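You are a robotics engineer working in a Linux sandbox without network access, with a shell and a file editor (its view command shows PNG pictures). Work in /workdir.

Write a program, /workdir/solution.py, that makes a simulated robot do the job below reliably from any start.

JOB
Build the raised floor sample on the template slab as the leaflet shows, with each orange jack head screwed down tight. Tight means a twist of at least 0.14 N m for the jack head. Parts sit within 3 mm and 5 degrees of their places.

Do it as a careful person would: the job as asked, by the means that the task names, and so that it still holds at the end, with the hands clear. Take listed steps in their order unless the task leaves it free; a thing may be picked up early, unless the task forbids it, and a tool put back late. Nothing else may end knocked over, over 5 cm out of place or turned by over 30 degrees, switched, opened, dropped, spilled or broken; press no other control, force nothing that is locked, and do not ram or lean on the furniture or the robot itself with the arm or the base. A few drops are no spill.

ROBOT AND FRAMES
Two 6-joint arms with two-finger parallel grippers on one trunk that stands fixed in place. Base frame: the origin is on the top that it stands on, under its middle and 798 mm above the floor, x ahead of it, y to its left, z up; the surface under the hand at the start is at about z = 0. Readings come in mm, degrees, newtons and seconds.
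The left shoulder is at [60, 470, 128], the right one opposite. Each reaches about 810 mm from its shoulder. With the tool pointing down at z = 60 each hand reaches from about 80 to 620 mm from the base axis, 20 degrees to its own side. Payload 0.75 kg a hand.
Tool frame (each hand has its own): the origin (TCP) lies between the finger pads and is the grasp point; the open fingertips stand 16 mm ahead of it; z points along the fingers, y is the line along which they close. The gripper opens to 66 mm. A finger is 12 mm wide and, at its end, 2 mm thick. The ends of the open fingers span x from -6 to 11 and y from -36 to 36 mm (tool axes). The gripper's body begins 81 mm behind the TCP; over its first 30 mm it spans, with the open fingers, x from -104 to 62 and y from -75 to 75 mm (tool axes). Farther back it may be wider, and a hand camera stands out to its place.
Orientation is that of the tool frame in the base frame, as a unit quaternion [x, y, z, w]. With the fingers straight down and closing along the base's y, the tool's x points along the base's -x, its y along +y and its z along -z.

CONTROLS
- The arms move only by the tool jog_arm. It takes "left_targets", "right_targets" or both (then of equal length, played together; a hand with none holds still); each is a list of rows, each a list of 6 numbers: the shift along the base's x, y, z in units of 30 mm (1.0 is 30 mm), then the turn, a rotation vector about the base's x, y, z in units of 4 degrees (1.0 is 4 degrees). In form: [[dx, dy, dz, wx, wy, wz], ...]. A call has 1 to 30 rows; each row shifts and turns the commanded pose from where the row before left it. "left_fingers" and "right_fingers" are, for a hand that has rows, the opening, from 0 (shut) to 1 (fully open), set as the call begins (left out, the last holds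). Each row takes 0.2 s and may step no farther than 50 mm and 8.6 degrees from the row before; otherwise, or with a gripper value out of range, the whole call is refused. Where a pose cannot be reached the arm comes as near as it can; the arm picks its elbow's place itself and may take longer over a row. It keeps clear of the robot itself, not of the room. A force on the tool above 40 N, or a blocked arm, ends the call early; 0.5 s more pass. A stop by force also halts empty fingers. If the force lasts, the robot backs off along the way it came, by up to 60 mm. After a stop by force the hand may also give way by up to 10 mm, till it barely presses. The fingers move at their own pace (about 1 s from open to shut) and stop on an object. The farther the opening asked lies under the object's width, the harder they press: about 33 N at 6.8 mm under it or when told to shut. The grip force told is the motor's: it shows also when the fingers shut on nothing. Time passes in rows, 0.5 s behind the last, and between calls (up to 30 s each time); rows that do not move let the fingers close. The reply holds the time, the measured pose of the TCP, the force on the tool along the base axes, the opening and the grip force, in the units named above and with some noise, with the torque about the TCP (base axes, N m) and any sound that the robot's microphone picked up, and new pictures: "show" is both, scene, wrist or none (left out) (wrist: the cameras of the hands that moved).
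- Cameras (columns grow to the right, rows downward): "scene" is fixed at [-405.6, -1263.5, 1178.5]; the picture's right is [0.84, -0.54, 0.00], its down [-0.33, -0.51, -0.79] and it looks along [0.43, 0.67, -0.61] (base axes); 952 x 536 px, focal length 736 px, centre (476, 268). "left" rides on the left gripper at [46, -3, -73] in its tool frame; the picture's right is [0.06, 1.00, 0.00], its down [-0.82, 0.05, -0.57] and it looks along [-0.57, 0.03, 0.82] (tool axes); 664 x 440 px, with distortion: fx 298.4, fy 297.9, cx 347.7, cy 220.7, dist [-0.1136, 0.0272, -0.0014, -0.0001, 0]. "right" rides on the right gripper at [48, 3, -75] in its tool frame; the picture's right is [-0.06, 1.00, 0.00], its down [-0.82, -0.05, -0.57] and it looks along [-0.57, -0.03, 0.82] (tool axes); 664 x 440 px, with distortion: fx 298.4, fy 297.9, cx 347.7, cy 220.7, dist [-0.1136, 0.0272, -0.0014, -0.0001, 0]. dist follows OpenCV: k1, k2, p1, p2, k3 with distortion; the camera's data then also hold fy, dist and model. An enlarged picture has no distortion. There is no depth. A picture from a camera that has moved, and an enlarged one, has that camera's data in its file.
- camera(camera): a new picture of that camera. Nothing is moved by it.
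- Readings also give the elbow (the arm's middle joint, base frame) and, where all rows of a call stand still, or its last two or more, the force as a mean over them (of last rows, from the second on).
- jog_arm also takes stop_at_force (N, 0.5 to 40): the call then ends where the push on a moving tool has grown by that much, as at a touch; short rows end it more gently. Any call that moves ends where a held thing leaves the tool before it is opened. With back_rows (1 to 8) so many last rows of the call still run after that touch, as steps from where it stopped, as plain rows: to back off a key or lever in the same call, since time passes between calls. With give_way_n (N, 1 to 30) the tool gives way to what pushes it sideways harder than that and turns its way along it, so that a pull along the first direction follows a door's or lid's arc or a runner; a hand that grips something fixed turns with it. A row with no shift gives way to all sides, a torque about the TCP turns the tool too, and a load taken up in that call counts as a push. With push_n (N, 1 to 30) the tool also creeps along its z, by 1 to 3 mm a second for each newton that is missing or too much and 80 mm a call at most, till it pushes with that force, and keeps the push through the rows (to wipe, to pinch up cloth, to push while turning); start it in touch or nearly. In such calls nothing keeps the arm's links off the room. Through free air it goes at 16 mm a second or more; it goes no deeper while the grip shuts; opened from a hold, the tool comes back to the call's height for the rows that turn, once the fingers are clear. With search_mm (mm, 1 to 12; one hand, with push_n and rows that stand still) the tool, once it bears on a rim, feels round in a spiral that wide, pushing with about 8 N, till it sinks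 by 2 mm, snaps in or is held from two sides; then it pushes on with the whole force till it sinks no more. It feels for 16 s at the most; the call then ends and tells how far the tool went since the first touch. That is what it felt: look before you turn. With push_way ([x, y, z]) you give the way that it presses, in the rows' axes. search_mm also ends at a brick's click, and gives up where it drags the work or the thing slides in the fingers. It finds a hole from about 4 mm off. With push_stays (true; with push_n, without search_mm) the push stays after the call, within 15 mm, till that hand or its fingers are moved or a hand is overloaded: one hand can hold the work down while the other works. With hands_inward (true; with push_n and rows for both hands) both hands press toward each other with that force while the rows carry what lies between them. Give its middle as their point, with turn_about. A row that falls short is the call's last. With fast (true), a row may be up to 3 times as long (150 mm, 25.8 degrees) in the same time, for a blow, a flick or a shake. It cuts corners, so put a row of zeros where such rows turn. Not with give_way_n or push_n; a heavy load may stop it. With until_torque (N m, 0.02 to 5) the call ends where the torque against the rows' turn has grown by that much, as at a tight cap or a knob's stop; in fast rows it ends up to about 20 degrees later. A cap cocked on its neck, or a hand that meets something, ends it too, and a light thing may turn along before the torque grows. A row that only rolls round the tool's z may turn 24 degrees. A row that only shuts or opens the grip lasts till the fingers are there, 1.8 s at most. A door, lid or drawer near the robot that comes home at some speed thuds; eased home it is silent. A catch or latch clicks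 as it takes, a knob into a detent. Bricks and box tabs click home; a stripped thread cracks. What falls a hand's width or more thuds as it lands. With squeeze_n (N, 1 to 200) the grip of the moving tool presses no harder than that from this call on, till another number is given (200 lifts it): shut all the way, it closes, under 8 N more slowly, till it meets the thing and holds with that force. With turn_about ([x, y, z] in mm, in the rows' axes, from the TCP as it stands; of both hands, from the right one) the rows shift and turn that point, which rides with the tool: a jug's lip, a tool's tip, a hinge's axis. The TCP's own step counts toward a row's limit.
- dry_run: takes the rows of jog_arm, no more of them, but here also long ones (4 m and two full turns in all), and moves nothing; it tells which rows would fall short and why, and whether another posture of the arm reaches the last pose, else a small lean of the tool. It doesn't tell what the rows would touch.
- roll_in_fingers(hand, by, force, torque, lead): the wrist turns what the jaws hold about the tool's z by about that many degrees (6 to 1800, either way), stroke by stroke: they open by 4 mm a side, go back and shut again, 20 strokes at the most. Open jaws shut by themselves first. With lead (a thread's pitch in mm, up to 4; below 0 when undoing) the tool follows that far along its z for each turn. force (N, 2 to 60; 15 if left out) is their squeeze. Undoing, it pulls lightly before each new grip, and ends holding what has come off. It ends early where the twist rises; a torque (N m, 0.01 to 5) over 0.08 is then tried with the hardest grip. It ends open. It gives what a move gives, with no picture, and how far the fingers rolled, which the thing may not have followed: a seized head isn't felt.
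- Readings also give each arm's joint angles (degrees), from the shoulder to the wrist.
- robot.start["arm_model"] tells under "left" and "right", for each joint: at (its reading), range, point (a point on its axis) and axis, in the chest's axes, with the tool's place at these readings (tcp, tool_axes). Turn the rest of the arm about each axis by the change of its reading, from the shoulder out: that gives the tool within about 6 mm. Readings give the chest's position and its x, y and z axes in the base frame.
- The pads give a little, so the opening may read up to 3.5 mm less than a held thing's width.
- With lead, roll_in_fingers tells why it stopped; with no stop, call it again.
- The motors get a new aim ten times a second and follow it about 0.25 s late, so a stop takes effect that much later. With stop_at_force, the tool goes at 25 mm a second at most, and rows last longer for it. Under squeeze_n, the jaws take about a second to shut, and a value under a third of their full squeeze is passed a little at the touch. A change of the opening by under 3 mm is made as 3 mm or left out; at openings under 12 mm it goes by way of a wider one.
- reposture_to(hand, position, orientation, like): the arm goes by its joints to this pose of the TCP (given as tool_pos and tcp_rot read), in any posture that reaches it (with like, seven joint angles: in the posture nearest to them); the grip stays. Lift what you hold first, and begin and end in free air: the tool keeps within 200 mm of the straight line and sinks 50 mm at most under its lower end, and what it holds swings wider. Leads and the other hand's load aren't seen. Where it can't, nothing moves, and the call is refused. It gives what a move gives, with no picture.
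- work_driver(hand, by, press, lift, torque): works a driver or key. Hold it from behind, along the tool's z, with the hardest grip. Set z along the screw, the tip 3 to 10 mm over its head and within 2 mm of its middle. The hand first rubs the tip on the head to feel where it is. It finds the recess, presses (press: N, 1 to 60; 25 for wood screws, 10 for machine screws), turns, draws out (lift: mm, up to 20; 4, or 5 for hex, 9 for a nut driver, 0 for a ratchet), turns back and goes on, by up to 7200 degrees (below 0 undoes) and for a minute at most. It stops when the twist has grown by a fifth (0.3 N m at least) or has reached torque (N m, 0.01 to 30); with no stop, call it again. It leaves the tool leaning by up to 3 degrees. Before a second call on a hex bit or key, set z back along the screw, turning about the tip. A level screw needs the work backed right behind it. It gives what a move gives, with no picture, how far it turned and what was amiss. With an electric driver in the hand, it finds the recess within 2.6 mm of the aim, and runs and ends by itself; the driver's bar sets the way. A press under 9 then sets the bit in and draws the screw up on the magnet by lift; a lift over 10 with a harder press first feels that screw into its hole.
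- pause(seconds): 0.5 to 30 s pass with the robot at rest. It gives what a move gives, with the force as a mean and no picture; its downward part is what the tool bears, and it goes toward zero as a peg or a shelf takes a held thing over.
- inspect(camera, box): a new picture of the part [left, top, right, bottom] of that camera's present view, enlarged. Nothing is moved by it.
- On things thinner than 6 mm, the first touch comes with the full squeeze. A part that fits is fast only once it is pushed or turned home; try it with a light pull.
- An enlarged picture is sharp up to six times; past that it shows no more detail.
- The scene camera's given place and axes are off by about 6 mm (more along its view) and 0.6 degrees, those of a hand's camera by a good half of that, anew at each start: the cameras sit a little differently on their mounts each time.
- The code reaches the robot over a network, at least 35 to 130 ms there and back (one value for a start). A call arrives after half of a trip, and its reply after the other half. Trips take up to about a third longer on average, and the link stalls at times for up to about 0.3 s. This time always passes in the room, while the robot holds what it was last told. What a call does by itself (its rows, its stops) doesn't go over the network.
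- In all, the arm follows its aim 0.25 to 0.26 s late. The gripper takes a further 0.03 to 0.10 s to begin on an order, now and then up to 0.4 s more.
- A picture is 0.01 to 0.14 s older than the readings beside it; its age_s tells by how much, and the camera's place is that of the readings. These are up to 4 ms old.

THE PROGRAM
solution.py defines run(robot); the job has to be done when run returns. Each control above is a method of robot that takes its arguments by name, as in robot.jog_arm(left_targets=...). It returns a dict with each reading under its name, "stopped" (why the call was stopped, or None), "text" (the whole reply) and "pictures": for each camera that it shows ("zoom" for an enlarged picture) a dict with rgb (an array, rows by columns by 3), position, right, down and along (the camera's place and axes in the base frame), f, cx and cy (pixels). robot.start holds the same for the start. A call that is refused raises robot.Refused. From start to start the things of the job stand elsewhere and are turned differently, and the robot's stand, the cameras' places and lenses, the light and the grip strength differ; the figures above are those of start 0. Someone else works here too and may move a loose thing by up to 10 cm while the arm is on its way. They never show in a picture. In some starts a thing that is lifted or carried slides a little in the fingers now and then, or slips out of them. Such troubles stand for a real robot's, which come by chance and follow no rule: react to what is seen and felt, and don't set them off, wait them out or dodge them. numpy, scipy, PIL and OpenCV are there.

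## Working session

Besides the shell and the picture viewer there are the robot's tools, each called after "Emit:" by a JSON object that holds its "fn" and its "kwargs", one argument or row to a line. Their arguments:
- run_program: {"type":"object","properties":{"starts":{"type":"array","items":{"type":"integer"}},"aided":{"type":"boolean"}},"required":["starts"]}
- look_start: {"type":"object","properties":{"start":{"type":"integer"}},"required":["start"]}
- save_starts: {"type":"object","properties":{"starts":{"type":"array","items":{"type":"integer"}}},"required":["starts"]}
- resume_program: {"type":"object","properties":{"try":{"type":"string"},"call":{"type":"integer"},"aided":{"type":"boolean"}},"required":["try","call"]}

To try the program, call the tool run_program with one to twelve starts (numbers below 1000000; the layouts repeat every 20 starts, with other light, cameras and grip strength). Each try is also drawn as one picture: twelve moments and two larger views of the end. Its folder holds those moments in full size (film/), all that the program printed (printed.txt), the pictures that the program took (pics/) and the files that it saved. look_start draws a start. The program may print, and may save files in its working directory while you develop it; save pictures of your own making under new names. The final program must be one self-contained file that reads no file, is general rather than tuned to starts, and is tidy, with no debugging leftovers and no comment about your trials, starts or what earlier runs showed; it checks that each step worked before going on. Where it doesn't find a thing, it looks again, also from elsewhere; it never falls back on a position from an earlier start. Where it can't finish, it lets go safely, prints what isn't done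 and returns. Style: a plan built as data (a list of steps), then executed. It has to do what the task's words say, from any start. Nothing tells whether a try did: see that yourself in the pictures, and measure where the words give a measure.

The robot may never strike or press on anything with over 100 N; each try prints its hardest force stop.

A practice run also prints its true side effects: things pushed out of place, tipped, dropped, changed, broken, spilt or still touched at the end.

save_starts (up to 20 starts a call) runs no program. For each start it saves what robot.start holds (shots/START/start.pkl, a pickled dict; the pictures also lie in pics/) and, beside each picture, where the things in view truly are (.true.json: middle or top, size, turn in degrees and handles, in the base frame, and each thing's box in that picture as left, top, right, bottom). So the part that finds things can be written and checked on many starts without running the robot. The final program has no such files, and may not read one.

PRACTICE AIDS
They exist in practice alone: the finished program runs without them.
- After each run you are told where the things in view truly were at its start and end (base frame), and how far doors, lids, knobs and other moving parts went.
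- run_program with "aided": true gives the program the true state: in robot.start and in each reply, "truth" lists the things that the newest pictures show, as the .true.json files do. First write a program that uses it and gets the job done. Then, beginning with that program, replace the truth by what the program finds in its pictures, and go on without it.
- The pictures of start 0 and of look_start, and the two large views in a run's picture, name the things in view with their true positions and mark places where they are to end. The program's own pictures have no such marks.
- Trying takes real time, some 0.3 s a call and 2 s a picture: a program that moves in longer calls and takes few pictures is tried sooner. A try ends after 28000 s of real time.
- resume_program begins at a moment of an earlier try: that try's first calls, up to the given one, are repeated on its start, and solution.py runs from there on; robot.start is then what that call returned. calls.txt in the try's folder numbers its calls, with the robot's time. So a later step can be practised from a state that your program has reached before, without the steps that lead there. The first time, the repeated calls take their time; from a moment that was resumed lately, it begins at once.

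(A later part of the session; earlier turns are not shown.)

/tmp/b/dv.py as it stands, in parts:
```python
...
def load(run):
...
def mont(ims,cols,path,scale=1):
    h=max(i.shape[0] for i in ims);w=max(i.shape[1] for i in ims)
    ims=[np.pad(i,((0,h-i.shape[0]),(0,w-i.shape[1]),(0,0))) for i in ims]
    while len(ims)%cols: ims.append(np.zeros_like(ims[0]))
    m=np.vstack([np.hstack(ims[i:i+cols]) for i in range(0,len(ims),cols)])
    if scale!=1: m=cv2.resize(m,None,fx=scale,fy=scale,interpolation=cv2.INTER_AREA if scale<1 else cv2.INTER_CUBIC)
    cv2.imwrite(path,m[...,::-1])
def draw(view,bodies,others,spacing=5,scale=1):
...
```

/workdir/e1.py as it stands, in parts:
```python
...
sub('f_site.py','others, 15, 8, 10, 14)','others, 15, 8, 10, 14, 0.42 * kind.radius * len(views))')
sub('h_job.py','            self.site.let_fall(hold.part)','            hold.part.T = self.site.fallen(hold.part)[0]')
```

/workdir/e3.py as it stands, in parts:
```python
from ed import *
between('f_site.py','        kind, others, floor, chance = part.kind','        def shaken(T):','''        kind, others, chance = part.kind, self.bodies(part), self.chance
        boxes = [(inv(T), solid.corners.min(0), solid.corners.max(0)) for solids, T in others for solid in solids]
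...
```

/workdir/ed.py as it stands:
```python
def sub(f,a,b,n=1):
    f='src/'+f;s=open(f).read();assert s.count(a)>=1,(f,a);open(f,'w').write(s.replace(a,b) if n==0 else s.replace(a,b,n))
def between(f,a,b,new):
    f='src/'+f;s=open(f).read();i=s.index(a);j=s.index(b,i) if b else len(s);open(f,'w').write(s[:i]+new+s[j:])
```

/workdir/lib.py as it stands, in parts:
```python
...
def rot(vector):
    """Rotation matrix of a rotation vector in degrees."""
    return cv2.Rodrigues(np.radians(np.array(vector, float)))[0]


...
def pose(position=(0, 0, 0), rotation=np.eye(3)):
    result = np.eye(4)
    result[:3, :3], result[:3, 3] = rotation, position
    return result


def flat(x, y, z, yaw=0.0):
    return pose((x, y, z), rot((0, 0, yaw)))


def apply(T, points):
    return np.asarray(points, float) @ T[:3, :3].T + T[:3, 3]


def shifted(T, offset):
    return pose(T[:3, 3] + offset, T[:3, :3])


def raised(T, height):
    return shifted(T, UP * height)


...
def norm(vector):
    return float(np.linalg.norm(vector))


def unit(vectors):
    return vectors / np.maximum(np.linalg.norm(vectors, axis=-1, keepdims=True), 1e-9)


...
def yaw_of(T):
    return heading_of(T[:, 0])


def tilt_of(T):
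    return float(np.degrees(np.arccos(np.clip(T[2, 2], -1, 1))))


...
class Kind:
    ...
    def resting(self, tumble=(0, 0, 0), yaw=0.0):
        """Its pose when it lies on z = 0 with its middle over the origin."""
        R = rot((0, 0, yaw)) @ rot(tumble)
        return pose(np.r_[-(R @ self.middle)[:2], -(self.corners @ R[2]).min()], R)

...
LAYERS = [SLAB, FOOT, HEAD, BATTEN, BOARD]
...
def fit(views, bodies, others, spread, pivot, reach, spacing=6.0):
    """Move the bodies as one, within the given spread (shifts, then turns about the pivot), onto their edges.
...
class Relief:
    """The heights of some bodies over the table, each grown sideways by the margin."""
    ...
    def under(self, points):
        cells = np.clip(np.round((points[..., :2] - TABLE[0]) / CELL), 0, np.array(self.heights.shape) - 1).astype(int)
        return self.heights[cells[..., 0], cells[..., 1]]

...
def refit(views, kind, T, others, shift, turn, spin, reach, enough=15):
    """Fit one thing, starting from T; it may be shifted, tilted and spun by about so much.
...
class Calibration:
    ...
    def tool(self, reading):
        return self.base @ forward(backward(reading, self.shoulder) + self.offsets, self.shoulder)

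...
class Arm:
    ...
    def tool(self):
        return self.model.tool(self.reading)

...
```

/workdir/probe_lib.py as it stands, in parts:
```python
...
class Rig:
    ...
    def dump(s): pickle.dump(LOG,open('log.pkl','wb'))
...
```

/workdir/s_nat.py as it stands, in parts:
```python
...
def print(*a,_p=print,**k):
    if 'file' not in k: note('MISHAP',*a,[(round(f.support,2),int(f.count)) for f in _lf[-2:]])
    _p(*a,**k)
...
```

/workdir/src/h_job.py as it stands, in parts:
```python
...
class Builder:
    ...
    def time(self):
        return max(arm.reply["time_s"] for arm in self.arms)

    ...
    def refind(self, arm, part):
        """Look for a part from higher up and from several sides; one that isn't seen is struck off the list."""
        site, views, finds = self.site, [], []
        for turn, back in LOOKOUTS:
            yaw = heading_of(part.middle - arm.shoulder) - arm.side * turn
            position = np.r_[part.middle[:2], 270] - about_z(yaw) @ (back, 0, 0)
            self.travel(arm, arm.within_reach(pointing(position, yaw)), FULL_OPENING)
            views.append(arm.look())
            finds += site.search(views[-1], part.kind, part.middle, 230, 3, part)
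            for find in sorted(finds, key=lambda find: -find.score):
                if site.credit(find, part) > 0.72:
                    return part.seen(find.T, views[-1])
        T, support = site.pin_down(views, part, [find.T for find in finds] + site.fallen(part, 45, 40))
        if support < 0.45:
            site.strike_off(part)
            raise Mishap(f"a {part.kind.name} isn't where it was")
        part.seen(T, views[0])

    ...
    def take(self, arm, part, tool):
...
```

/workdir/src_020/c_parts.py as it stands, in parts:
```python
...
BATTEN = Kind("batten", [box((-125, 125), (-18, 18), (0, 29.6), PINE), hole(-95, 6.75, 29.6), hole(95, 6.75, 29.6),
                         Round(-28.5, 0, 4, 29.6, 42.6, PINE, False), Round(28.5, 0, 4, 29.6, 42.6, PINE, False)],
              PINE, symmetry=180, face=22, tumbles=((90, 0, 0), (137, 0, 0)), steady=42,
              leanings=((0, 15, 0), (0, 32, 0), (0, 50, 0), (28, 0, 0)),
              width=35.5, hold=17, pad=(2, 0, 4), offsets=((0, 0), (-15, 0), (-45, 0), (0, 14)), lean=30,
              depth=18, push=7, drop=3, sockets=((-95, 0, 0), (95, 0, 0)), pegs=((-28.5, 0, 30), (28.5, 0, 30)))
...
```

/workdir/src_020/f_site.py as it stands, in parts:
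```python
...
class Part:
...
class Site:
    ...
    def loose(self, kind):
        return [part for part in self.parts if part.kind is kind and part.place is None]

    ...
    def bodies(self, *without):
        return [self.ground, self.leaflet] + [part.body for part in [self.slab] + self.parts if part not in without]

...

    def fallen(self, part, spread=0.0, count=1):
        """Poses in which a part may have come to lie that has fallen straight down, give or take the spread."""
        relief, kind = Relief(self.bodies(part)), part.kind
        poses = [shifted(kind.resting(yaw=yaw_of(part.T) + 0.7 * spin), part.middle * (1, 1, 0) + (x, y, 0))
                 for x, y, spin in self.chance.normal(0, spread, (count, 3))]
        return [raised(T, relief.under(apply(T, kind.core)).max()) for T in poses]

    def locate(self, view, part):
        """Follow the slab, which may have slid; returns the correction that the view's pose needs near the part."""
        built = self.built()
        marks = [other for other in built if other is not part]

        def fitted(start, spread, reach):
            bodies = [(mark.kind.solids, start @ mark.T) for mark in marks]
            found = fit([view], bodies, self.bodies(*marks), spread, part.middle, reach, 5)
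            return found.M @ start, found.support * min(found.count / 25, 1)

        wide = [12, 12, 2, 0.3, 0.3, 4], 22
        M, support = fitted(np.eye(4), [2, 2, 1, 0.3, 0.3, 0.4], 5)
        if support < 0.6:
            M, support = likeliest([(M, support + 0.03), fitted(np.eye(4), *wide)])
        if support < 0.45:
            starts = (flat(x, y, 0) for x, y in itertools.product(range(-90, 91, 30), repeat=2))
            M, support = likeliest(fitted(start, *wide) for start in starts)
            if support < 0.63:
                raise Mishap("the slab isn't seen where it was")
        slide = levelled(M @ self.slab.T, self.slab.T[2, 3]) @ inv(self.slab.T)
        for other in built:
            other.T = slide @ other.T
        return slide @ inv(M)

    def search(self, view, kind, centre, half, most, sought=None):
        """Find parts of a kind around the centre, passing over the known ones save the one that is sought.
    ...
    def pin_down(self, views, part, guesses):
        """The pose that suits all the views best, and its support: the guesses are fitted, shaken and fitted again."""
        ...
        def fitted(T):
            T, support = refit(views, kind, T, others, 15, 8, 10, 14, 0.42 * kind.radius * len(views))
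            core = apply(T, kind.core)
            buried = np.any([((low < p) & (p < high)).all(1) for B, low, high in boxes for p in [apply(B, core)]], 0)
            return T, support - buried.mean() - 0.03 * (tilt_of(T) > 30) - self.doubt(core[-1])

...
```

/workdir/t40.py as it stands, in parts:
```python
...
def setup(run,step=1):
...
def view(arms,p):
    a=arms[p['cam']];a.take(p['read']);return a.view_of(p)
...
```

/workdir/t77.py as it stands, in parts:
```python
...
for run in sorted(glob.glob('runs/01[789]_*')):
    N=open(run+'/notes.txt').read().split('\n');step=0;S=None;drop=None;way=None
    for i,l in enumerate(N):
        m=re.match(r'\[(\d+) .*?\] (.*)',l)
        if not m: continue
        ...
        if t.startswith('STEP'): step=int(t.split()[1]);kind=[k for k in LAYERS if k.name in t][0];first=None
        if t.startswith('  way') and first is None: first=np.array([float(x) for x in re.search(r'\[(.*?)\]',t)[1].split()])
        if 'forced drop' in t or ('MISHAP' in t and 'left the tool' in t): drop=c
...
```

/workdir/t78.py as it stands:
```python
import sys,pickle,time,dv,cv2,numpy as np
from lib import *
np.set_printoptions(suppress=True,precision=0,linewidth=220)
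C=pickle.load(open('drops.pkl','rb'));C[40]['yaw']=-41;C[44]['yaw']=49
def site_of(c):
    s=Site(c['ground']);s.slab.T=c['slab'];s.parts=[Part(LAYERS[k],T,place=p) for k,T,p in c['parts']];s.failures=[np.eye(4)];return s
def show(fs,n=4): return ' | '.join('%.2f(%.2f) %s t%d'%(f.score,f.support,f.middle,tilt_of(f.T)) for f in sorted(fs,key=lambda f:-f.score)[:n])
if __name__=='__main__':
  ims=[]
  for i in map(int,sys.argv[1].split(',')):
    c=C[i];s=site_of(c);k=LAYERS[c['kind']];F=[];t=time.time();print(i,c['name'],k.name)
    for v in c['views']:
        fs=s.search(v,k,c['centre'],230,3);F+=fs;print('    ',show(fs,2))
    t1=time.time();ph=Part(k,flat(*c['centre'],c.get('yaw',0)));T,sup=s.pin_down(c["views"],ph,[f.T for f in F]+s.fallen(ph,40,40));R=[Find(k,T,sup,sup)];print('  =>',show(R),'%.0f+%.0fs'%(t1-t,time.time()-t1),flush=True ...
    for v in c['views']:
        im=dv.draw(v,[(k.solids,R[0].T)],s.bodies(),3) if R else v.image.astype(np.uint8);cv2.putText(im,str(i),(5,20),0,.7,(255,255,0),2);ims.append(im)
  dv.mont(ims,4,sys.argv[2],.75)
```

View /workdir/v_a.png

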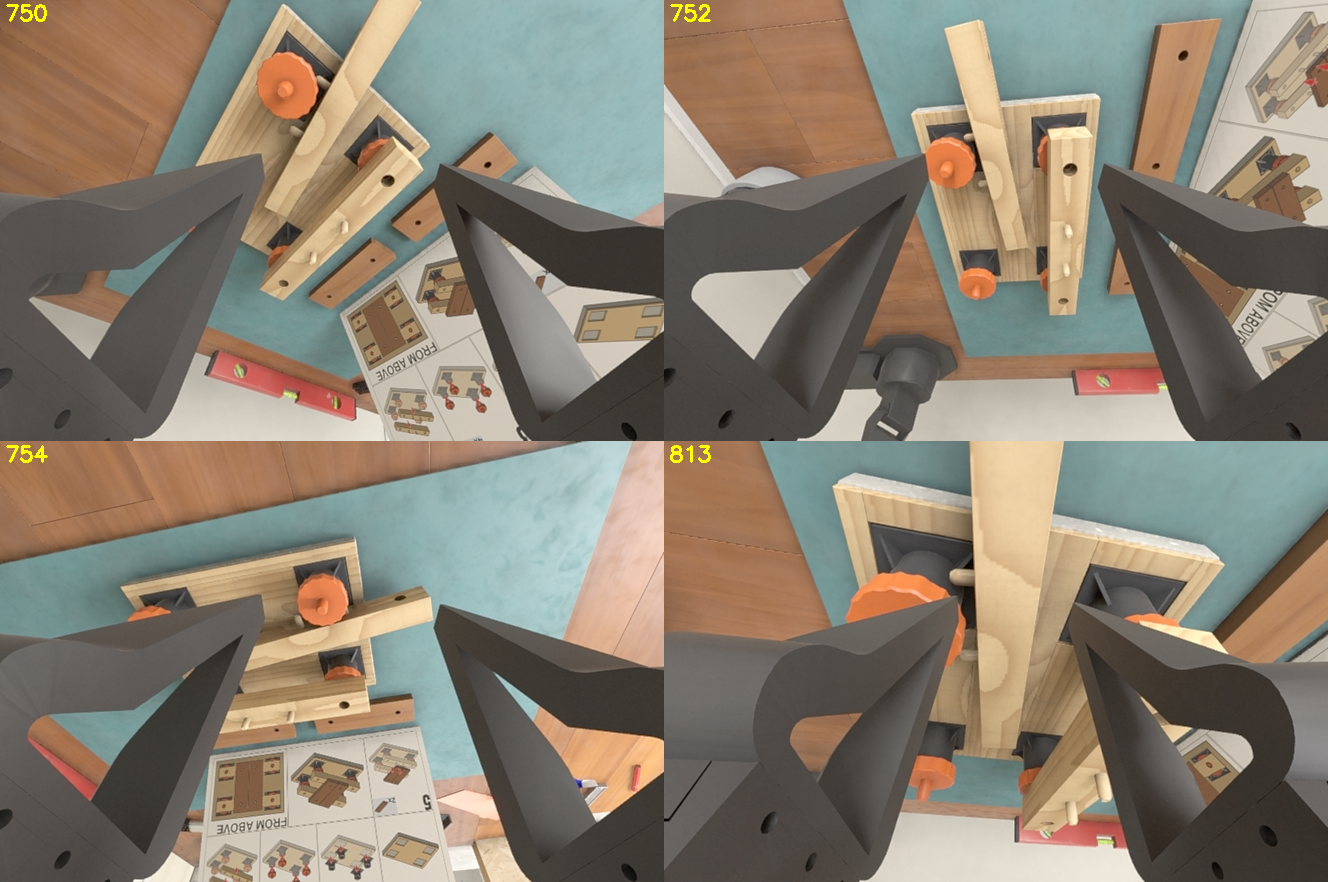

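```bash
cd /workdir; cat > t80.py <<'EOF'
import re,sys;from t40 import *
cases=[]
for run in sorted(glob.glob('runs/022_*')):
    N=open(run+'/notes.txt').read().split('\n');step=0;drop=None
    for i,l in enumerate(N):
        m=re.match(r'\[(\d+) .*?\] (.*)',l)
        if not m: continue
        c,t=int(m[1]),m[2]
        if t.startswith('STEP'): step=int(t.split()[1]);kind=[k for k in LAYERS if k.name in t][0];first=None;fd=None
        if t.startswith('  way'): first=np.array([float(x) for x in re.search(r'\[(.*?)\]',t)[1].split()]) if first is None else first
        if t.startswith('FORCED'): fd=np.array([float(x) for x in re.search(r'\[(.*?)\]',t)[1].split()])
        if t.strip()=='refind' and kind.long:
            nxt=[x for x in N[i+1:i+6] if 'pin_down' in x and int(x[1:].split()[0])<c+9]
            if not nxt: continue
            L,P,S,arms,site=setup(run,step);e=int(nxt[0][1:].split()[0])
            ps=[p for p in P if c<p['n']<=e];vs=[view(arms,p) for p in ps]
            lo=site.loose(kind)
            if lo: site.parts.remove(min(lo,key=lambda p:norm(p.T[:2,3]-first[:2])))
            a=arms[ps[0]['cam']];a.take(ps[0]['read']);centre=a.tool[:3,3]+unit(-a.tool[:3,0]*(1,1,0))*35
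            cases.append(dict(name='%s@%d'%(run[5:].replace('_start','/'),c),kind=LAYERS.index(kind),views=vs,yaw=fd[4] if fd is not None else 60,centre=centre*(1,1,0)+(0,0,40),ground=site.ground[1],slab=site.slab.T,parts=[(LAYERS.index(p.kind),p.T,p.place) for p in site.parts]))
            print(len(cases)-1,cases[-1]['name'],kind.name,len(vs),nxt[0].split('] ',1)[1].strip(),flush=True)
pickle.dump(cases,open('drops2.pkl','wb'))
EOF
python3 t80.py; cat > e4.py <<'EOF'
from ed import *
between('f_site.py','    def fallen(self, part','    def locate(','''    def fallen(self, part, spread=0.0, count=1):
        """Poses in which a part may have come to lie that has fallen down, give or take the spread, the lowest first."""
        relief, kind, poses = Relief(self.bodies(part)), part.kind, []
        tumbles = itertools.cycle([(0, 0, 0), *kind.tumbles[:1]])
        for (x, y, spin), tumble in zip(self.chance.normal(0, spread, (count, 3)), tumbles):
            yaw = yaw_of(part.T) + 0.7 * spin + 180 * self.chance.integers(2)
            T = shifted(kind.resting(tumble, yaw), part.middle * (1, 1, 0) + (x, y, 0))
            poses.append(raised(T, relief.under(apply(T, kind.bulk)).max()))
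        return sorted(poses, key=lambda T: apply(T, kind.middle)[2])

''')
sub('h_job.py','''        T, support = site.pin_down(views, part, [find.T for find in finds] + site.fallen(part, 45, 40))
''','''        guesses = [find.T for find in finds] + site.fallen(part, 45, 20) + site.fallen(part, 40, 600)[:40]
        T, support = site.pin_down(views, part, guesses)
''')
sub('f_site.py','0.42 * kind.radius * len(views))','0.27 * kind.radius * len(views))')
EOF
python3 e4.py; ./build.sh; cat > t81.py <<'EOF'
import sys,os
from t78 import *
C=pickle.load(open('drops2.pkl','rb'))+[C[i] for i in (16,22,34,4)]
from functools import cache
ims=[]
for i in map(int,sys.argv[1].split(',')):
    c=C[i];s=site_of(c);k=LAYERS[c['kind']];t=time.time();f='cache/f%s.pkl'%c['name'].replace('/','_')
    if not os.path.exists(f): pickle.dump([x.T for v in c['views'] for x in s.search(v,k,c['centre'],230,3)],open(f,'wb'))
    F=pickle.load(open(f,'rb'));t1=time.time()
    ph=Part(k,flat(*c['centre'],c.get('yaw',0)));T,sup=s.pin_down(c['views'],ph,F+s.fallen(ph,45,20)+s.fallen(ph,40,600)[:40]);ph.T=T
    r=fit(c['views'],[(k.solids,T)],s.bodies(),[1]*6,ph.middle,2,4)
    print(i,c['name'],k.name,len(F),'%.2f (%.2f n%d)'%(sup,r.support,r.count),ph.middle,'tilt %.0f yaw %.0f'%(tilt_of(T),yaw_of(T)),'%.0f+%.0fs'%(t1-t,time.time()-t1),flush=True)
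    v=c['views'][1];im=dv.draw(v,[(k.solids,T)],s.bodies(ph),3);cv2.putText(im,str(i),(5,20),0,.7,(255,255,0),2);ims.append(im)
dv.mont(ims,4,sys.argv[2],.75)
EOF
mkdir -p cache
```

```text
0 022/121@1005 batten 3 pin_down batten 0.63 [ 345. -135.   53.] t91
1 022/121@1022 batten 3 pin_down batten 0.71 [ 336. -129.   53.] t88
2 022/124@1088 batten 3 pin_down batten 0.81 [ 336. -108.   57.] t0
3 022/126@652 batten 3 pin_down batten 0.19 [578.  15.  79.] t27
4 022/126@688 batten 3 pin_down batten 0.25 [334. -51.  82.] t20
5 022/127@648 batten 3 pin_down batten 0.66 [339. -73.  53.] t89
6 022/129@762 batten 3 pin_down batten 0.65 [354.  92.  53.] t89
7 022/129@833 floorboard 3 pin_down floorboard 0.47 [336. -16. 122.] t3
8 022/129@856 floorboard 3 pin_down floorboard 0.63 [306. -11. 121.] t10
9 022/129@909 floorboard 3 pin_down floorboard 0.7 [309. -49. 131.] t15
10 022/132@833 batten 3 pin_down batten 0.8 [ 347. -158.   57.] t0
11 022/132@891 batten 3 pin_down batten 0.41 [340.  11.  58.] t10
12 022/133@706 batten 3 pin_down batten 0.38 [ 327. -231.   63.] t9
13 022/133@759 batten 3 pin_down batten 0.37 [ 318. -230.   53.] t90
14 022/136@777 batten 3 pin_down batten 0.8 [ 339. -136.   58.] t0
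15 022/136@797 batten 3 pin_down batten 0.78 [ 342. -126.   57.] t0
16 022/136@818 batten 3 pin_down batten 0.8 [ 353. -104.   57.] t0
17 022/136@910 floorboard 3 pin_down floorboard 0.75 [325.   9. 133.] t14
18 022/139@691 batten 3 pin_down batten 0.79 [ 346. -111.   56.] t0
19 022/139@748 batten 3 pin_down batten 0.39 [338.  58.  57.] t5
20 022/139@801 batten 3 pin_down batten 0.51 [330.  55.  53.] t90
```

```bash
cd /workdir; export OMP_NUM_THREADS=1; (python3 t81.py 4,11,12,3,21 v_c.png > o1.txt &  python3 t81.py 13,19,7,8,22 v_d.png > o2.txt; wait); cat o1.txt o2.txt; for s in 121 124 129; do echo "=== $s"; grep -vE 'refit|locate|stroke|search' runs/022_start$s/notes.txt | awk '/STEP 13 /,0' | sed 's/  */ /g' | cut -c1-140 | head -42; done
```

```text
4 022/126@688 batten 0 0.71 (0.72 n129) [ 370. -129.   53.] tilt 91 yaw 84 17+15s
11 022/132@891 batten 0 0.75 (0.77 n151) [331.  10.  52.] tilt 90 yaw -88 20+15s
12 022/133@706 batten 0 0.73 (0.75 n155) [ 332. -231.   54.] tilt 90 yaw 90 22+17s
3 022/126@652 batten 0 0.29 (0.43 n68) [419. -13.  59.] tilt 16 yaw -98 7+20s
21 019/100@926 floorboard 27 0.69 (0.72 n188) [332. -75. 102.] tilt 43 yaw -10 17+21s
13 022/133@759 batten 12 0.61 (0.68 n95) [ 319. -230.   53.] tilt 91 yaw -90 22+14s
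19 022/139@748 batten 0 0.74 (0.75 n152) [330.  56.  53.] tilt 91 yaw -84 21+16s
7 022/129@833 floorboard 55 0.57 (0.73 n290) [305.  -7. 124.] tilt 4 yaw 167 20+31s
8 022/129@856 floorboard 51 0.64 (0.66 n212) [306. -11. 122.] tilt 10 yaw -12 24+34s
22 019/105@776 floorboard 25 0.69 (0.71 n133) [224. -52.  74.] tilt 52 yaw -170 14+15s
=== 121
[990 t1460 w2861] STEP 13 set batten at (60, 0)
[990 t1460 w2861] way 3.38 right [ 351.3 -214.1 9.3 0.8 0.9] lean 9.94 10.0 yaw 1 -89 grip [ 2.7 0. 20.6] leeway 46.44 20.57
[997 t1472 w2876] down [-0.1 -0.2 -0.4 -0. -0. 0. ] F 1.3
[1000 t1475 w2882] held True [ 0.8 0.2 -1.2 -0. -0.7 -0.1] w 35.5
[1000 t1475 w2882] took 35.5 30.0
[1001 t1477 w2886] FORCED DROP 0.51 [ -6.6 -105.9 111.4 4.3 -31.8]
[1003 t1480 w2890] MISHAP forced drop [(0.65, 111), (0.85, 105)]
[1005 t1483 w2894] refind
[1011 t1504 w3023] pin_down batten 0.63 [ 345. -135. 53.] t91
[1011 t1504 w3023] way 2.76 right [ 325.1 -128. 54.2 92. -108.3] lean 10.0 10.0 yaw 0 -89 grip [ 2.7 0. 20.6] leeway 40.47 20.57
[1011 t1504 w3023] righting 40.61 right lean 10.11 90.0
[1017 t1542 w3071] down [ 2.5 -1.9 0.8 0.1 -0.6 -0.3] F 5.2
[1018 t1543 w3074] MISHAP the fingers missed the batten [(0.37, 68), (0.76, 46)]
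[1020 t1546 w3078] way 3.1 right [ 326.6 -124.4 54.2 91.2 -108.4] lean 10.0 10.0 yaw 0 -89 grip [ 2.7 0. 20.6] leeway 39.81 20.57
[1020 t1546 w3079] righting 43.87 right lean 28.75 90.0
[1022 t1548 w3091] refind
[1028 t1570 w3189] pin_down batten 0.71 [ 336. -129. 53.] t88
[1028 t1570 w3189] way 2.95 right [ 315.9 -121.4 53.1 88.9 -111.2] lean 10.0 10.0 yaw 0 -89 grip [ 2.7 0. 20.6] leeway 40.9 20.57
[1028 t1570 w3189] righting 52.09 right lean 1.07 90.0
[1029 t1596 w3220] MISHAP File "solution.py", line 1672, in set
 way = self.fetch(step.kind, step.place)
 File "solution.py", line 1561, in fetch
 if not self.spot(arm, part):
 ~~~~~~~~~^^^^^^^^^^^
 File "solution.py", line 1497, in spot
 view = arm.look()
 File "solution.py", line 906, in look
 return self.view_of(self.robot.inspect(camera=self.name, box=box)["pictures"]["zoom"])
 ~~~~~~~~~~~~~~~~~~^^^^^^^^^^^^^^^^^^^^^^^^^^^
 File "solution.py", line 1804, in call
 if len(LOG)>MAXCALLS or len(STOPS)>MAXSTOPS or wall.time()-T0>MAXWALL: raise Watchdog()
 ^^^^^^^^^^^^^^^^
<run_path>.Watchdog
 [(0.63, 144), (0.18, 33)]
[1029 t1596 w3220] END
=== 124
[1056 t1522 w2930] STEP 13 set batten at (60, 0)
[1056 t1522 w2931] way 2.96 right [ 343.2 -222.4 9.8 0.9 1.1] lean 4.28 5.0 yaw 1 91 grip [-13.4 0. 21.2] leeway 36.41 22.22
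[1064 t1533 w2948] down [ 0.8 -0.5 -0.2 0. 0. -0.3] F 1.8
[1067 t1536 w2954] held True [ 0.4 0.1 -0.4 0.2 -0.7 0. ] w 35.3
[1067 t1536 w2954] took 35.3 33.0
[1068 t1538 w2956] FORCED DROP 0.3 [ 0.4 -201.1 97.2 2.5 1.3]
[1070 t1540 w2959] MISHAP forced drop [(0.87, 123), (0.85, 100)]
[1072 t1543 w2962] refind
[1074 t1545 w2991] way 2.36 right [ 338. -227.6 9.4 2.1 3.8] lean 10.51 10.0 yaw 3 91 grip [ 1.3 0. 21.3] leeway 28.92 23.53
[1080 t1564 w3025] down [ 0.5 -0.6 0.5 0.1 0.2 -0.1] F 1.9
[1083 t1566 w3031] held True [ 0.7 0. -0. 0.2 -0.6 0. ] w 35.3
[1083 t1566 w3031] took 35.3 32.6
[1084 t1570 w3037] FORCED DROP 0.98 [ -1. -81.3 106.5 1.2 91. ]
[1085 t1571 w3039] ! jog_arm None {'heard': 'thud'}
[1086 t1573 w3042] MISHAP forced drop [(0.72, 97), (0.86, 94)]
[1088 t1576 w3046] refind
[1094 t1598 w3172] pin_down batten 0.81 [ 336. -108. 57.] t0
[1094 t1598 w3172] way 6.91 right [ 336. -108.4 35.6 0.4 91.7] lean 19.97 20.0 yaw -89 91 grip [-14.5 0. 21.4] leeway 27.28 37.02
[1095 t1626 w3202] MISHAP File "solution.py", line 1672, in set
 way = self.fetch(step.kind, step.place)
 File "solution.py", line 1561, in fetch
 if not self.spot(arm, part):
 ~~~~~~~~~^^^^^^^^^^^
 File "solution.py", line 1497, in spot
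 view = arm.look()
 File "solution.py", line 906, in look
 return self.view_of(self.robot.inspect(camera=self.name, box=box)["pictures"]["zoom"])
 ~~~~~~~~~~~~~~~~~~^^^^^^^^^^^^^^^^^^^^^^^^^^^
 File "solution.py", line 1804, in call
 if len(LOG)>MAXCALLS or len(STOPS)>MAXSTOPS or wall.time()-T0>MAXWALL: raise Watchdog()
 ^^^^^^^^^^^^^^^^
<run_path>.Watchdog
 [(0.22, 34), (0.41, 90)]
[1095 t1626 w3202] END
=== 129
[690 t1063 w2119] STEP 13 set batten at (60, 0)
[690 t1063 w2119] way 3.02 right [ 350.6 -224.4 8.8 0.3 0.1] lean 5.05 5.0 yaw 0 90 grip [-13.4 0. 21.2] leeway 36.16 21.75
[697 t1074 w2134] down [-0.4 -1.4 -0. -0.2 0.1 -0.1] F 1.5
[700 t1077 w2139] held True [ 0.3 0.3 -0.3 0.5 -0.7 0.2] w 35.4
[700 t1077 w2139] took 35.4 25.2
[702 t1081 w2148] held True [-0.1 -0.2 -0. -0.2 -0.1 -0. ] w 35.4
[722 t1097 w2175] lower 0.81 -0.1,-0.1,12.0,-0.2:-1 -0.5,0.3,10.4,-0.2:-1 -0.5,-0.0,8.5,-0.2:-0 -0.6,-0.0,7.4,-0.2:-1 -0.6,-0.0,4.8,-0.2:-0 
[727 t1102 w2185] measured True batten [58.6 -0.1 50.5 0.2 90. ]
[727 t1102 w2185] STEP 14 set batten at (-60, 0)
[727 t1102 w2185] way 7.08 left [350.9 165.6 9.4 0.9 0. ] lean 15.14 15.0 yaw 0 -90 grip [-14.1 0. 21.4] leeway 36.11 37.95
[734 t1112 w2202] down [-1. -1.1 0. -0.1 0.2 -0.4] F 1.5
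[737 t1116 w2207] held True [ 0.8 -0.1 -0.3 -0.6 -0.8 -0.1] w 35.4
[737 t1116 w2207] took 35.4 24.6
[738 t1118 w2210] FORCED DROP 0.48 [ 2. 165.3 138.7 5.5 -24. ]
[740 t1120 w2214] MISHAP forced drop [(0.62, 100), (0.83, 87)]
[742 t1123 w2217] refind
[748 t1145 w2269] way 1.81 left [404. 244.6 7.8 0.6 -28.9] lean 5.34 5.0 yaw -29 -90 grip [ 1.6 0. 21.2] leeway 39.75 20.65
[754 t1160 w2291] down [-0.6 -1. 0.4 -0. 0.1 -0.2] F 1.0
[757 t1162 w2296] held True [ 1. 0. -0.3 -0.1 -1.2 -0.1] w 35.4
[757 t1162 w2296] took 35.4 25.2
[758 t1165 w2301] FORCED DROP 0.79 [ 12.2 128.3 123. 0.3 -74. ]
[760 t1168 w2304] MISHAP forced drop [(0.15, 12), (0.82, 88)]
[762 t1170 w2307] refind
[768 t1192 w2400] pin_down batten 0.65 [354. 92. 53.] t89
[768 t1192 w2400] way 2.02 left [333. 86.4 53.1 89.2 -74.7] lean 5.0 5.0 yaw 0 90 grip [ 2.3 0. 20.8] leeway 35.32 16.51
[768 t1192 w2400] righting 40.09 left lean 0.81 90.0
[774 t1227 w2438] down [-1.8 -0.8 -1.3 0.2 -0.1 -0.3] F 3.1
[775 t1228 w2441] MISHAP the fingers missed the batten [(0.1, 20), (0.8, 58)]
[777 t1231 w2444] way 2.24 left [334.5 81.9 54.1 87.9 -74.8] lean 5.0 5.0 yaw 0 90 grip [ 2.3 0. 20.8] leeway 34.45 16.51
[777 t1231 w2445] righting 41.98 left lean 20.21 90.0
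[779 t1233 w2451] way 2.33 left [330.6 82.7 60.6 97.5 -76.3] lean 5.0 5.0 yaw 0 90 grip [ 2.3 0. 20.8] leeway 34.99 16.51
[779 t1233 w2452] righting 41.84 left lean 10.77 90.0
[781 t1240 w2473] way 41.13 left [332.7 85.6 48. 44.1 -76.9] lean 46.17 15.0 yaw -66 -90 grip [-44.1 0. 21.4] leeway 34.28 43.21
[787 t1260 w2498] down [ 0.2 -0.3 -1.5 0.1 0.2 -0.1] F 0.9
[790 t1263 w2505] held True [-1.4 -0.4 -0.4 0.2 1.9 -0.5] w 35.4
[790 t1263 w2505] took 35.4 25.0
[792 t1266 w2514] held True [-1.6 -0. -5.7 -1.7 7.8 0.8] w 35.4
[814 t1284 w2556] lower -0.24 -1.4,0.7,18.3,-0.3:-0 -0.1,-0.7,18.6,-0.1:-0 0.1,-1.0,17.1,-0.0:1 -0.3,-0.8,15.6,-0.2:0 -0.5,0.1,13.0,0.0:1 -0
[819 t1289 w2563] measured True batten [-59.6 -0.6 47.8 0.2 -89.9]
[819 t1289 w2563] STEP 15 set floorboard at (0, 28.5)
[819 t1289 w2564] way 6.63 left [531.7 78.6 7.4 0.2 90.1] lean 18.9 19.0 yaw -90 0 grip [-15.1 0. 23.6] leeway 14.46 26.47
[825 t1296 w2573] down [ 0.3 0.4 -0.3 -0.3 -0.1 -0.1] F 1.1
```

```bash
cd /workdir; sed -n 1,103p src/b_solid.py | grep -n "class Round" -A32; sed -i 's/Round(-28.5, 0, 4, 29.6, 42.6, PINE, False), Round(28.5, 0, 4, 29.6, 42.6, PINE, False)/Round(-28.5, 0, 4, 29.6, 42.6, PINE), Round(28.5, 0, 4, 29.6, 42.6, PINE)/' src/c_parts.py; ./build.sh; cat > t82.py <<'EOF'
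from t78 import *
C=pickle.load(open('drops2.pkl','rb'))
for i,mid,yaw in((4,(370,-129,53),84),(11,(331,10,52),-88),(12,(332,-231,54),90),(13,(319,-230,53),-90),(19,(330,56,53),-84),(0,(345,-135,53),-108),(1,(336,-129,53),-111),(6,(354,92,53),-75)):
    c=C[i];s=site_of(c);k=BATTEN;T=k.resting((90,0,0),yaw);T=shifted(T,np.array(mid)-apply(T,k.middle));o=[]
    for G in (T,T@pose((0,0,29.6),rot((0,180,0)))):
        G,sup=refit(c['views'],k,G,s.bodies(),5,3,3,6);o.append('%.3f %s'%(sup,apply(G,k.middle)))
    print(c['name'],*o)
EOF
OMP_NUM_THREADS=1 python3 t82.py; OMP_NUM_THREADS=1 python3 t40.py tten | tail -1; sed -i 's/42.6, PINE)/42.6, PINE, False)/g' src/c_parts.py; ./build.sh;  OMP_NUM_THREADS=1 python3 t40.py tten | tail -1
```

```text
35:class Round:
36-    """An upright cylinder."""
37-
38-    def __init__(self, x, y, r, z0, z1, material, edges=True):
39-        self.axis, self.r, self.z, self.material, self.edges = np.array([x, y], float), r, (z0, z1), material, edges
40-        self.centre, self.radius = np.array([x, y, (z0 + z1) / 2]), np.hypot(r, (z1 - z0) / 2)
41-        self.corners = np.array([(x + r * np.cos(a), y + r * np.sin(a), z) for a in np.arange(16) * np.pi / 8
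42-                                 for z in self.z])
43-
44-    def hit(self, eye, rays):
45-        o, d = eye[:2] - self.axis, rays[:, :2]
46-        a, b = np.maximum((d * d).sum(1), 1e-12), d @ o
47-        square = b * b - a * (o @ o - self.r ** 2)
48-        root = np.sqrt(np.maximum(square, 0))
49-        ends = (np.array(self.z) - eye[2]) / np.where(np.abs(rays[:, 2:]) < 1e-9, 1e-9, rays[:, 2:])
50-        side, cap = (-b - root) / a, ends.min(1)
51-        near, far = np.maximum(side, cap), np.minimum((-b + root) / a, ends.max(1))
52-        radial = np.c_[(o + side[:, None] * d) / self.r, np.zeros(len(d))]
53-        normal = np.where((side > cap)[:, None], radial, -np.sign(rays[:, 2:]) * UP)
54-        return np.where((square > 0) & (near < far) & (near > 0), near, np.inf), normal
55-
56-    def outline(self, eye, pitch):
57-        if not self.edges:
58-            return []
59-        count = int(np.clip(2 * np.pi * self.r / (pitch * norm(eye - self.centre)), 16, 160))
60-        angle = np.arange(count) * 2 * np.pi / count
61-        ring, along = np.c_[np.cos(angle), np.sin(angle)], np.c_[-np.sin(angle), np.cos(angle), np.zeros(count)]
62-        tall = self.z[1] - self.z[0] > 1
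63-        curves = [(np.c_[self.axis + self.r * ring, np.full(count, z)], along) for z in self.z[0 if tall else 1:]]
64-        o = eye[:2] - self.axis
65-        if tall and norm(o) > self.r:
66-            for side in (-1, 1):
67-                a = np.arctan2(o[1], o[0]) + side * np.arccos(self.r / norm(o))
022/126@688 0.676 [ 370. -129.   53.] 0.655 [ 357. -128.   53.]
022/132@891 0.725 [330.  11.  52.] 0.706 [343.  11.  53.]
022/133@706 0.684 [ 331. -231.   54.] 0.726 [ 318. -231.   54.]
022/133@759 0.684 [ 318. -229.   54.] 0.618 [ 331. -230.   53.]
022/139@748 0.700 [330.  57.  53.] 0.685 [343.  58.  53.]
022/121@1005 0.259 [ 343. -136.   50.] 0.255 [ 356. -139.   51.]
022/121@1022 0.264 [ 331. -128.   51.] 0.303 [ 343. -132.   50.]
022/129@762 0.296 [350.  92.  50.] 0.218 [364.  98.  48.]
mean [0.73 0.67 0.58] min [0.61 0.   0.  ] fp 42
mean [0.75 0.68 0.6 ] min [0.62 0.   0.  ] fp 42
```

```bash
cd /workdir; grep -E 'FORCED' runs/022_start133/notes.txt | cut -c1-100;  grep -vE 'refit|stroke|  down' runs/022_start121/notes.txt | awk '/^\[638 /,/STEP 12/' | sed 's/  */ /g; s/jack //' | cut -c1-130 | head -50; echo; grep -vE 'refit|locate|stroke|  down' runs/022_start124/notes.txt | grep -B24 "stay in one" | sed 's/  */ /g; s/jack //' | cut -c1-150
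```

```text
[128 t214 w550] FORCED DROP 0.94 [  47.3 -114.6   41.1    0.9   81.9]
[147 t267 w655] FORCED DROP 1.0 [  55.2 -101.7   40.3    1.5  179.8]
[702 t1108 w2194] FORCED DROP 0.78 [  -1.9 -131.4  124.7    1.4   65. ]
[638 t1027 w2075] refind
[640 t1028 w2079] search head 0.77(0.79) [284. 79. 97.] t7 | 0.77(0.78) [284. 79. 97.] t6 | 0.78(0.79) [284. 79. 96.] t7 | 0.75(0.
[640 t1028 w2079] way 2.39 left [285.7 76.2 70. 7.7 -71.2] lean 15.06 7.5 yaw -71 -119 grip [ 0. 0. 27.] leeway 39.92 46.19
[642 t1031 w2083] search head 0.77(0.78) [284. 79. 95.] t13 | 0.67(0.60) [285. 79. 93.] t11 | 0.77(0.78) [284. 79. 95.] t13 | 0.74
[642 t1031 w2083] way 1.9 left [288.5 83.3 69.4 13.3 -69.6] lean 5.84 7.5 yaw -130 -119 grip [ 0. 0. 27.] leeway 43.89 46.19
[644 t1034 w2090] search head 0.67(0.79) [285. 78. 96.] t13 | 0.67(0.78) [285. 78. 96.] t13 | 0.67(0.78) [285. 78. 96.] t13 | 0.64
[650 t1043 w2106] took 51.5 29.7
[652 t1045 w2112] held True [ 1. 0.1 -1.9 0.4 -0.6 -0. ] w 51.5
[652 t1045 w2112] locate [(0.62, 101)] slab [341.3 -19.4 35. 0. 1.2] corr [ 0.5 0.2 0.6 -0.1 0.3 -0. ]
[667 t1058 w2140] lower 6.22 2.2,-1.3,27.5,0.3:-0 1.0,0.2,20.2,0.3:-0 -0.3,0.4,15.8,-0.0:-0 -0.2,-0.1,14.6,0.1:0 -0.1,-0.4,14.1,0.
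[670 t1061 w2148] held True [-0.4 0. 0.4 -0.3 0.6 0. ] w 51.5
[670 t1061 w2148] locate [(0.65, 123)] slab [340.9 -18.5 35. 0. 1.3] corr [ 0.5 0.7 1.4 -0.5 0.3 -0. ]
[685 t1075 w2169] lower 7.06 2.2,-0.1,23.5,-0.1:-2 1.0,-0.0,20.0,0.0:-1 -0.7,-0.3,16.9,-0.1:-0 -0.4,-0.7,16.4,-0.1:-1 -0.7,-0.4,15
[688 t1078 w2175] held True [ 0.5 -0. -0.2 -0. -0.7 -0. ] w 51.5
[688 t1078 w2175] locate [(0.64, 109)] slab [341.4 -19.3 35. 0. 1.2] corr [ 0.4 0.3 0.9 -0.2 0.3 -0. ]
[701 t1088 w2194] lower 7.09 3.9,0.1,30.0,0.2:-1 2.3,0.6,25.4,0.0:-1 -0.0,-0.3,20.4,-0.0:-1 -0.3,-0.0,18.5,-0.0:-1 0.1,-0.6,17.8,0
[704 t1091 w2201] held True [ 0. -0. 0. -0. -0.1 -0. ] w 51.5
[704 t1091 w2202] locate [(0.63, 107)] slab [341.3 -19.4 35. 0. 1.1] corr [ 0.4 0.3 0.9 -0.2 0.3 -0. ]
[720 t1105 w2224] lower 7.02 -0.0,-0.4,19.7,-0.1:-1 -0.1,-0.7,18.4,0.2:-0 -0.2,0.1,14.1,0.4:-1 -0.6,0.3,13.0,0.3:-1 -0.1,0.0,11.3,
[721 t1106 w2227] MISHAP the head doesn't go into its seat [(0.63, 107)]
[721 t1106 w2227] set_down
[721 t1106 w2227] setting_down 3.6 (array([277.2, 259. , 8. , 0. , -43.9]), 6.668841921040979)
[724 t1112 w2234] lower 40.81 3.8,-2.4,42.7,-0.1:1 4.7,-2.6,40.8,0.1:15
[727 t1116 w2240] way 1.98 left [282.5 256.1 42.8 1.2 -43.8] lean 1.21 0.0 yaw -74 31 grip [ 0. 0. 27.] leeway 41.83 43.91
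[729 t1118 w2243] search head 0.80(0.79) [282. 257. 71.] t0 | 0.78(0.76) [282. 257. 71.] t3
[735 t1125 w2256] took 51.1 29.8
[737 t1129 w2266] held True [ 0.3 -0.3 -1.4 -0.5 -0.2 0. ] w 51.1
[737 t1129 w2266] locate [(0.64, 89)] slab [340.5 -19.5 35. 0. 0.9] corr [-0.2 -0.2 1. 0.1 -0.1 -0. ]
[748 t1138 w2280] lower 6.87 3.0,-1.0,39.3,-0.2:0 0.6,-1.0,31.7,-0.0:0 -0.8,-0.6,22.8,-0.2:-1 0.1,0.0,16.0,0.0:0 -0.3,0.8,12.4,0.1
[751 t1142 w2287] held True [-0. 0.3 0.2 0.4 -0.2 0. ] w 51.1
[751 t1142 w2287] locate [(0.59, 157), (0.6, 158)] slab [340.7 -19. 35. 0. 0.9] corr [-0.4 -0.1 1.6 0.1 -0.3 -0. ]
[767 t1157 w2308] lower 7.85 -0.3,0.0,18.7,0.0:-0 -0.7,-0.3,16.5,0.1:-1 -0.9,0.2,15.7,-0.0:0 -0.4,-0.1,15.9,-0.0:-2 -0.1,0.0,15.9,
[770 t1159 w2314] held True [ 0.3 -0.3 -0.3 -0.4 -0.5 0. ] w 51.1
[770 t1159 w2314] locate [(0.59, 71), (0.58, 71)] slab [340.7 -19.1 35. 0. 1. ] corr [-0.3 -0.1 0.9 0.1 -0.2 -0. ]
[782 t1170 w2335] lower 7.07 0.9,2.8,35.9,-0.1:-2 1.3,-1.8,31.8,-0.1:0 0.7,-1.2,26.1,-0.0:1 -1.1,-0.6,20.0,-0.1:1 0.3,-0.6,17.8,-0
[785 t1172 w2343] held True [ 0.4 -0.1 -0.1 0.1 -0.9 0. ] w 51.1
[785 t1172 w2343] locate [(0.6, 74)] slab [340.9 -19.1 35. 0. 1. ] corr [-0.3 -0.1 0.9 0.1 -0.2 -0. ]
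[799 t1184 w2365] lower 6.86 1.1,2.1,36.4,-0.0:-1 0.7,-1.1,31.7,-0.1:1 -0.5,-0.4,23.1,-0.2:0 0.3,-0.5,17.9,-0.0:0 0.4,-0.9,16.8,-0
[800 t1186 w2368] MISHAP the head doesn't go into its seat [(0.6, 74)]
[800 t1186 w2368] set_down
[800 t1186 w2368] setting_down 3.34 (array([277.2, 259. , 8. , 0. , -43.9]), 1.912741067932103)
[803 t1191 w2378] lower 40.94 -0.7,-0.5,42.6,-0.2:1 0.7,-1.2,40.9,-0.3:15
[806 t1194 w2383] way 1.9 left [278.5 257.5 43. 1.3 -44.3] lean 1.28 0.0 yaw -44 -149 grip [ 0. 0. 27.] leeway 41.0 43.99
[808 t1196 w2386] search head 0.83(0.79) [278. 259. 70.] t0 | 0.83(0.79) [278. 259. 71.] t0
[814 t1204 w2396] took 51.1 30.1
[816 t1208 w2404] held True [ 0.8 -0.1 -1.2 0. -0.4 -0. ] w 51.1
[816 t1208 w2404] locate [(0.57, 32), (0.57, 31)] slab [341.3 -19.3 35. 0. 1.2] corr [ 0.1 0.2 0.2 -0.1 0. -0. ]
[828 t1218 w2428] lower 5.94 2.3,0.9,37.7,0.2:1 0.2,-0.6,32.9,-0.3:1 0.4,0.4,26.3,0.0:1 0.1,-0.4,21.0,0.1:1 -0.3,0.3,15.8,0.1:0 -0
[831 t1222 w2437] held True [ 0. -0. 0. -0. -0.1 -0. ] w 51.1
[831 t1222 w2438] locate [(0.6, 138), (0.6, 139)] slab [341.4 -18.5 35. 0. 1.1] corr [ 0.3 0.1 1.6 -0.1 0.2 -0. ]

[458 t693 w1480] took 50.5 33.2
[458 t693 w1480] set_down
[458 t693 w1481] setting_down 27.88 (array([ 258.2, -394.1, 15.8, 35.3, 42. ]), 30.00000000000003)
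[469 t704 w1497] lower 8.95 0.4,1.3,44.2,0.3:1 0.1,0.4,38.0,0.1:1 -0.3,0.3,29.9,-0.1:0 -0.3,0.6,23.3,0.0:1 -0.2,-0.2,18.3,-0.1:0 -0.3,-0.2,15.3,-0.1:2
[472 t707 w1501] way 0.44 right [ 258.2 -394.4 18.8 35.2 42.1] lean 0.0 0.0 yaw 30 90 grip [ 0. 0. 27.] leeway 20.07 52.57
[472 t707 w1501] righting 9.67 right lean 10.0 45.24
[474 t710 w1504] search head 0.76(0.79) [ 246. -418. 37.] t55 | 0.72(0.69) [ 247. -416. 36.] t30 | 0.70(0.65) [ 246. -419. 37.] t14 | 0.58(0.53) [ 247
[474 t710 w1505] way 0.92 right [ 255.5 -399. 21.6 55.4 34.3] lean 7.5 7.5 yaw 30 90 grip [ 0. 0. 27.] leeway 22.86 48.47
[474 t710 w1505] righting 24.45 right lean 15.0 70.38
[476 t711 w1507] search head 0.77(0.70) [ 247. -415. 36.] t28 | 0.77(0.79) [ 246. -418. 37.] t55 | 0.77(0.79) [ 246. -418. 37.] t55 | 0.65(0.56) [ 246
[482 t719 w1516] took 50.5 33.0
[482 t719 w1516] set_down
[482 t719 w1517] setting_down 28.83 (array([ 259. , -392.4, 16.8, 40.3, 40.6]), 30.00000000000003)
[493 t730 w1536] lower 8.61 -2.2,2.0,42.7,0.5:1 -0.8,0.8,36.0,0.2:1 0.2,0.0,29.3,0.1:1 0.8,-0.5,22.6,-0.3:2 0.4,-0.5,18.1,-0.3:1 0.3,-0.2,16.0,-0.2:2 
[496 t733 w1541] way 0.44 right [ 259.2 -391.8 19.4 40.4 40.9] lean 0.0 0.0 yaw 30 90 grip [ 0. 0. 27.] leeway 20.19 52.57
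[496 t733 w1541] righting 11.86 right lean 10.0 50.37
[498 t735 w1546] search head 0.77(0.79) [ 247. -415. 37.] t55 | 0.73(0.70) [ 247. -415. 39.] t19 | 0.73(0.71) [ 248. -412. 36.] t30 | 0.68(0.61) [ 247
[498 t735 w1546] way 0.44 right [ 256.9 -395.4 21.6 55.3 34.4] lean 0.0 0.0 yaw 30 90 grip [ 0. 0. 27.] leeway 19.08 52.57
[498 t735 w1546] righting 23.1 right lean 10.0 65.33
[500 t737 w1553] search head 0.78(0.80) [ 247. -415. 37.] t55 | 0.77(0.70) [ 248. -412. 36.] t23 | 0.77(0.80) [ 247. -415. 37.] t56 | 0.73(0.70) [ 247
[506 t744 w1561] took 50.5 33.3
[506 t744 w1561] set_down
[506 t744 w1562] setting_down 27.89 (array([ 258.1, -394. , 15.8, 35.3, 41.9]), 29.99999999999997)
[517 t755 w1578] lower 10.11 -0.4,1.4,42.3,0.2:1 -0.1,0.9,35.6,0.1:1 0.2,0.3,29.3,0.0:1 -0.1,-1.0,23.6,0.1:1 -0.0,-0.8,17.9,0.1:1 0.2,0.5,15.5,0.1:1 0
[520 t759 w1583] MISHAP the head doesn't stay in one place [(0.7, 79), (0.58, 54)]
```

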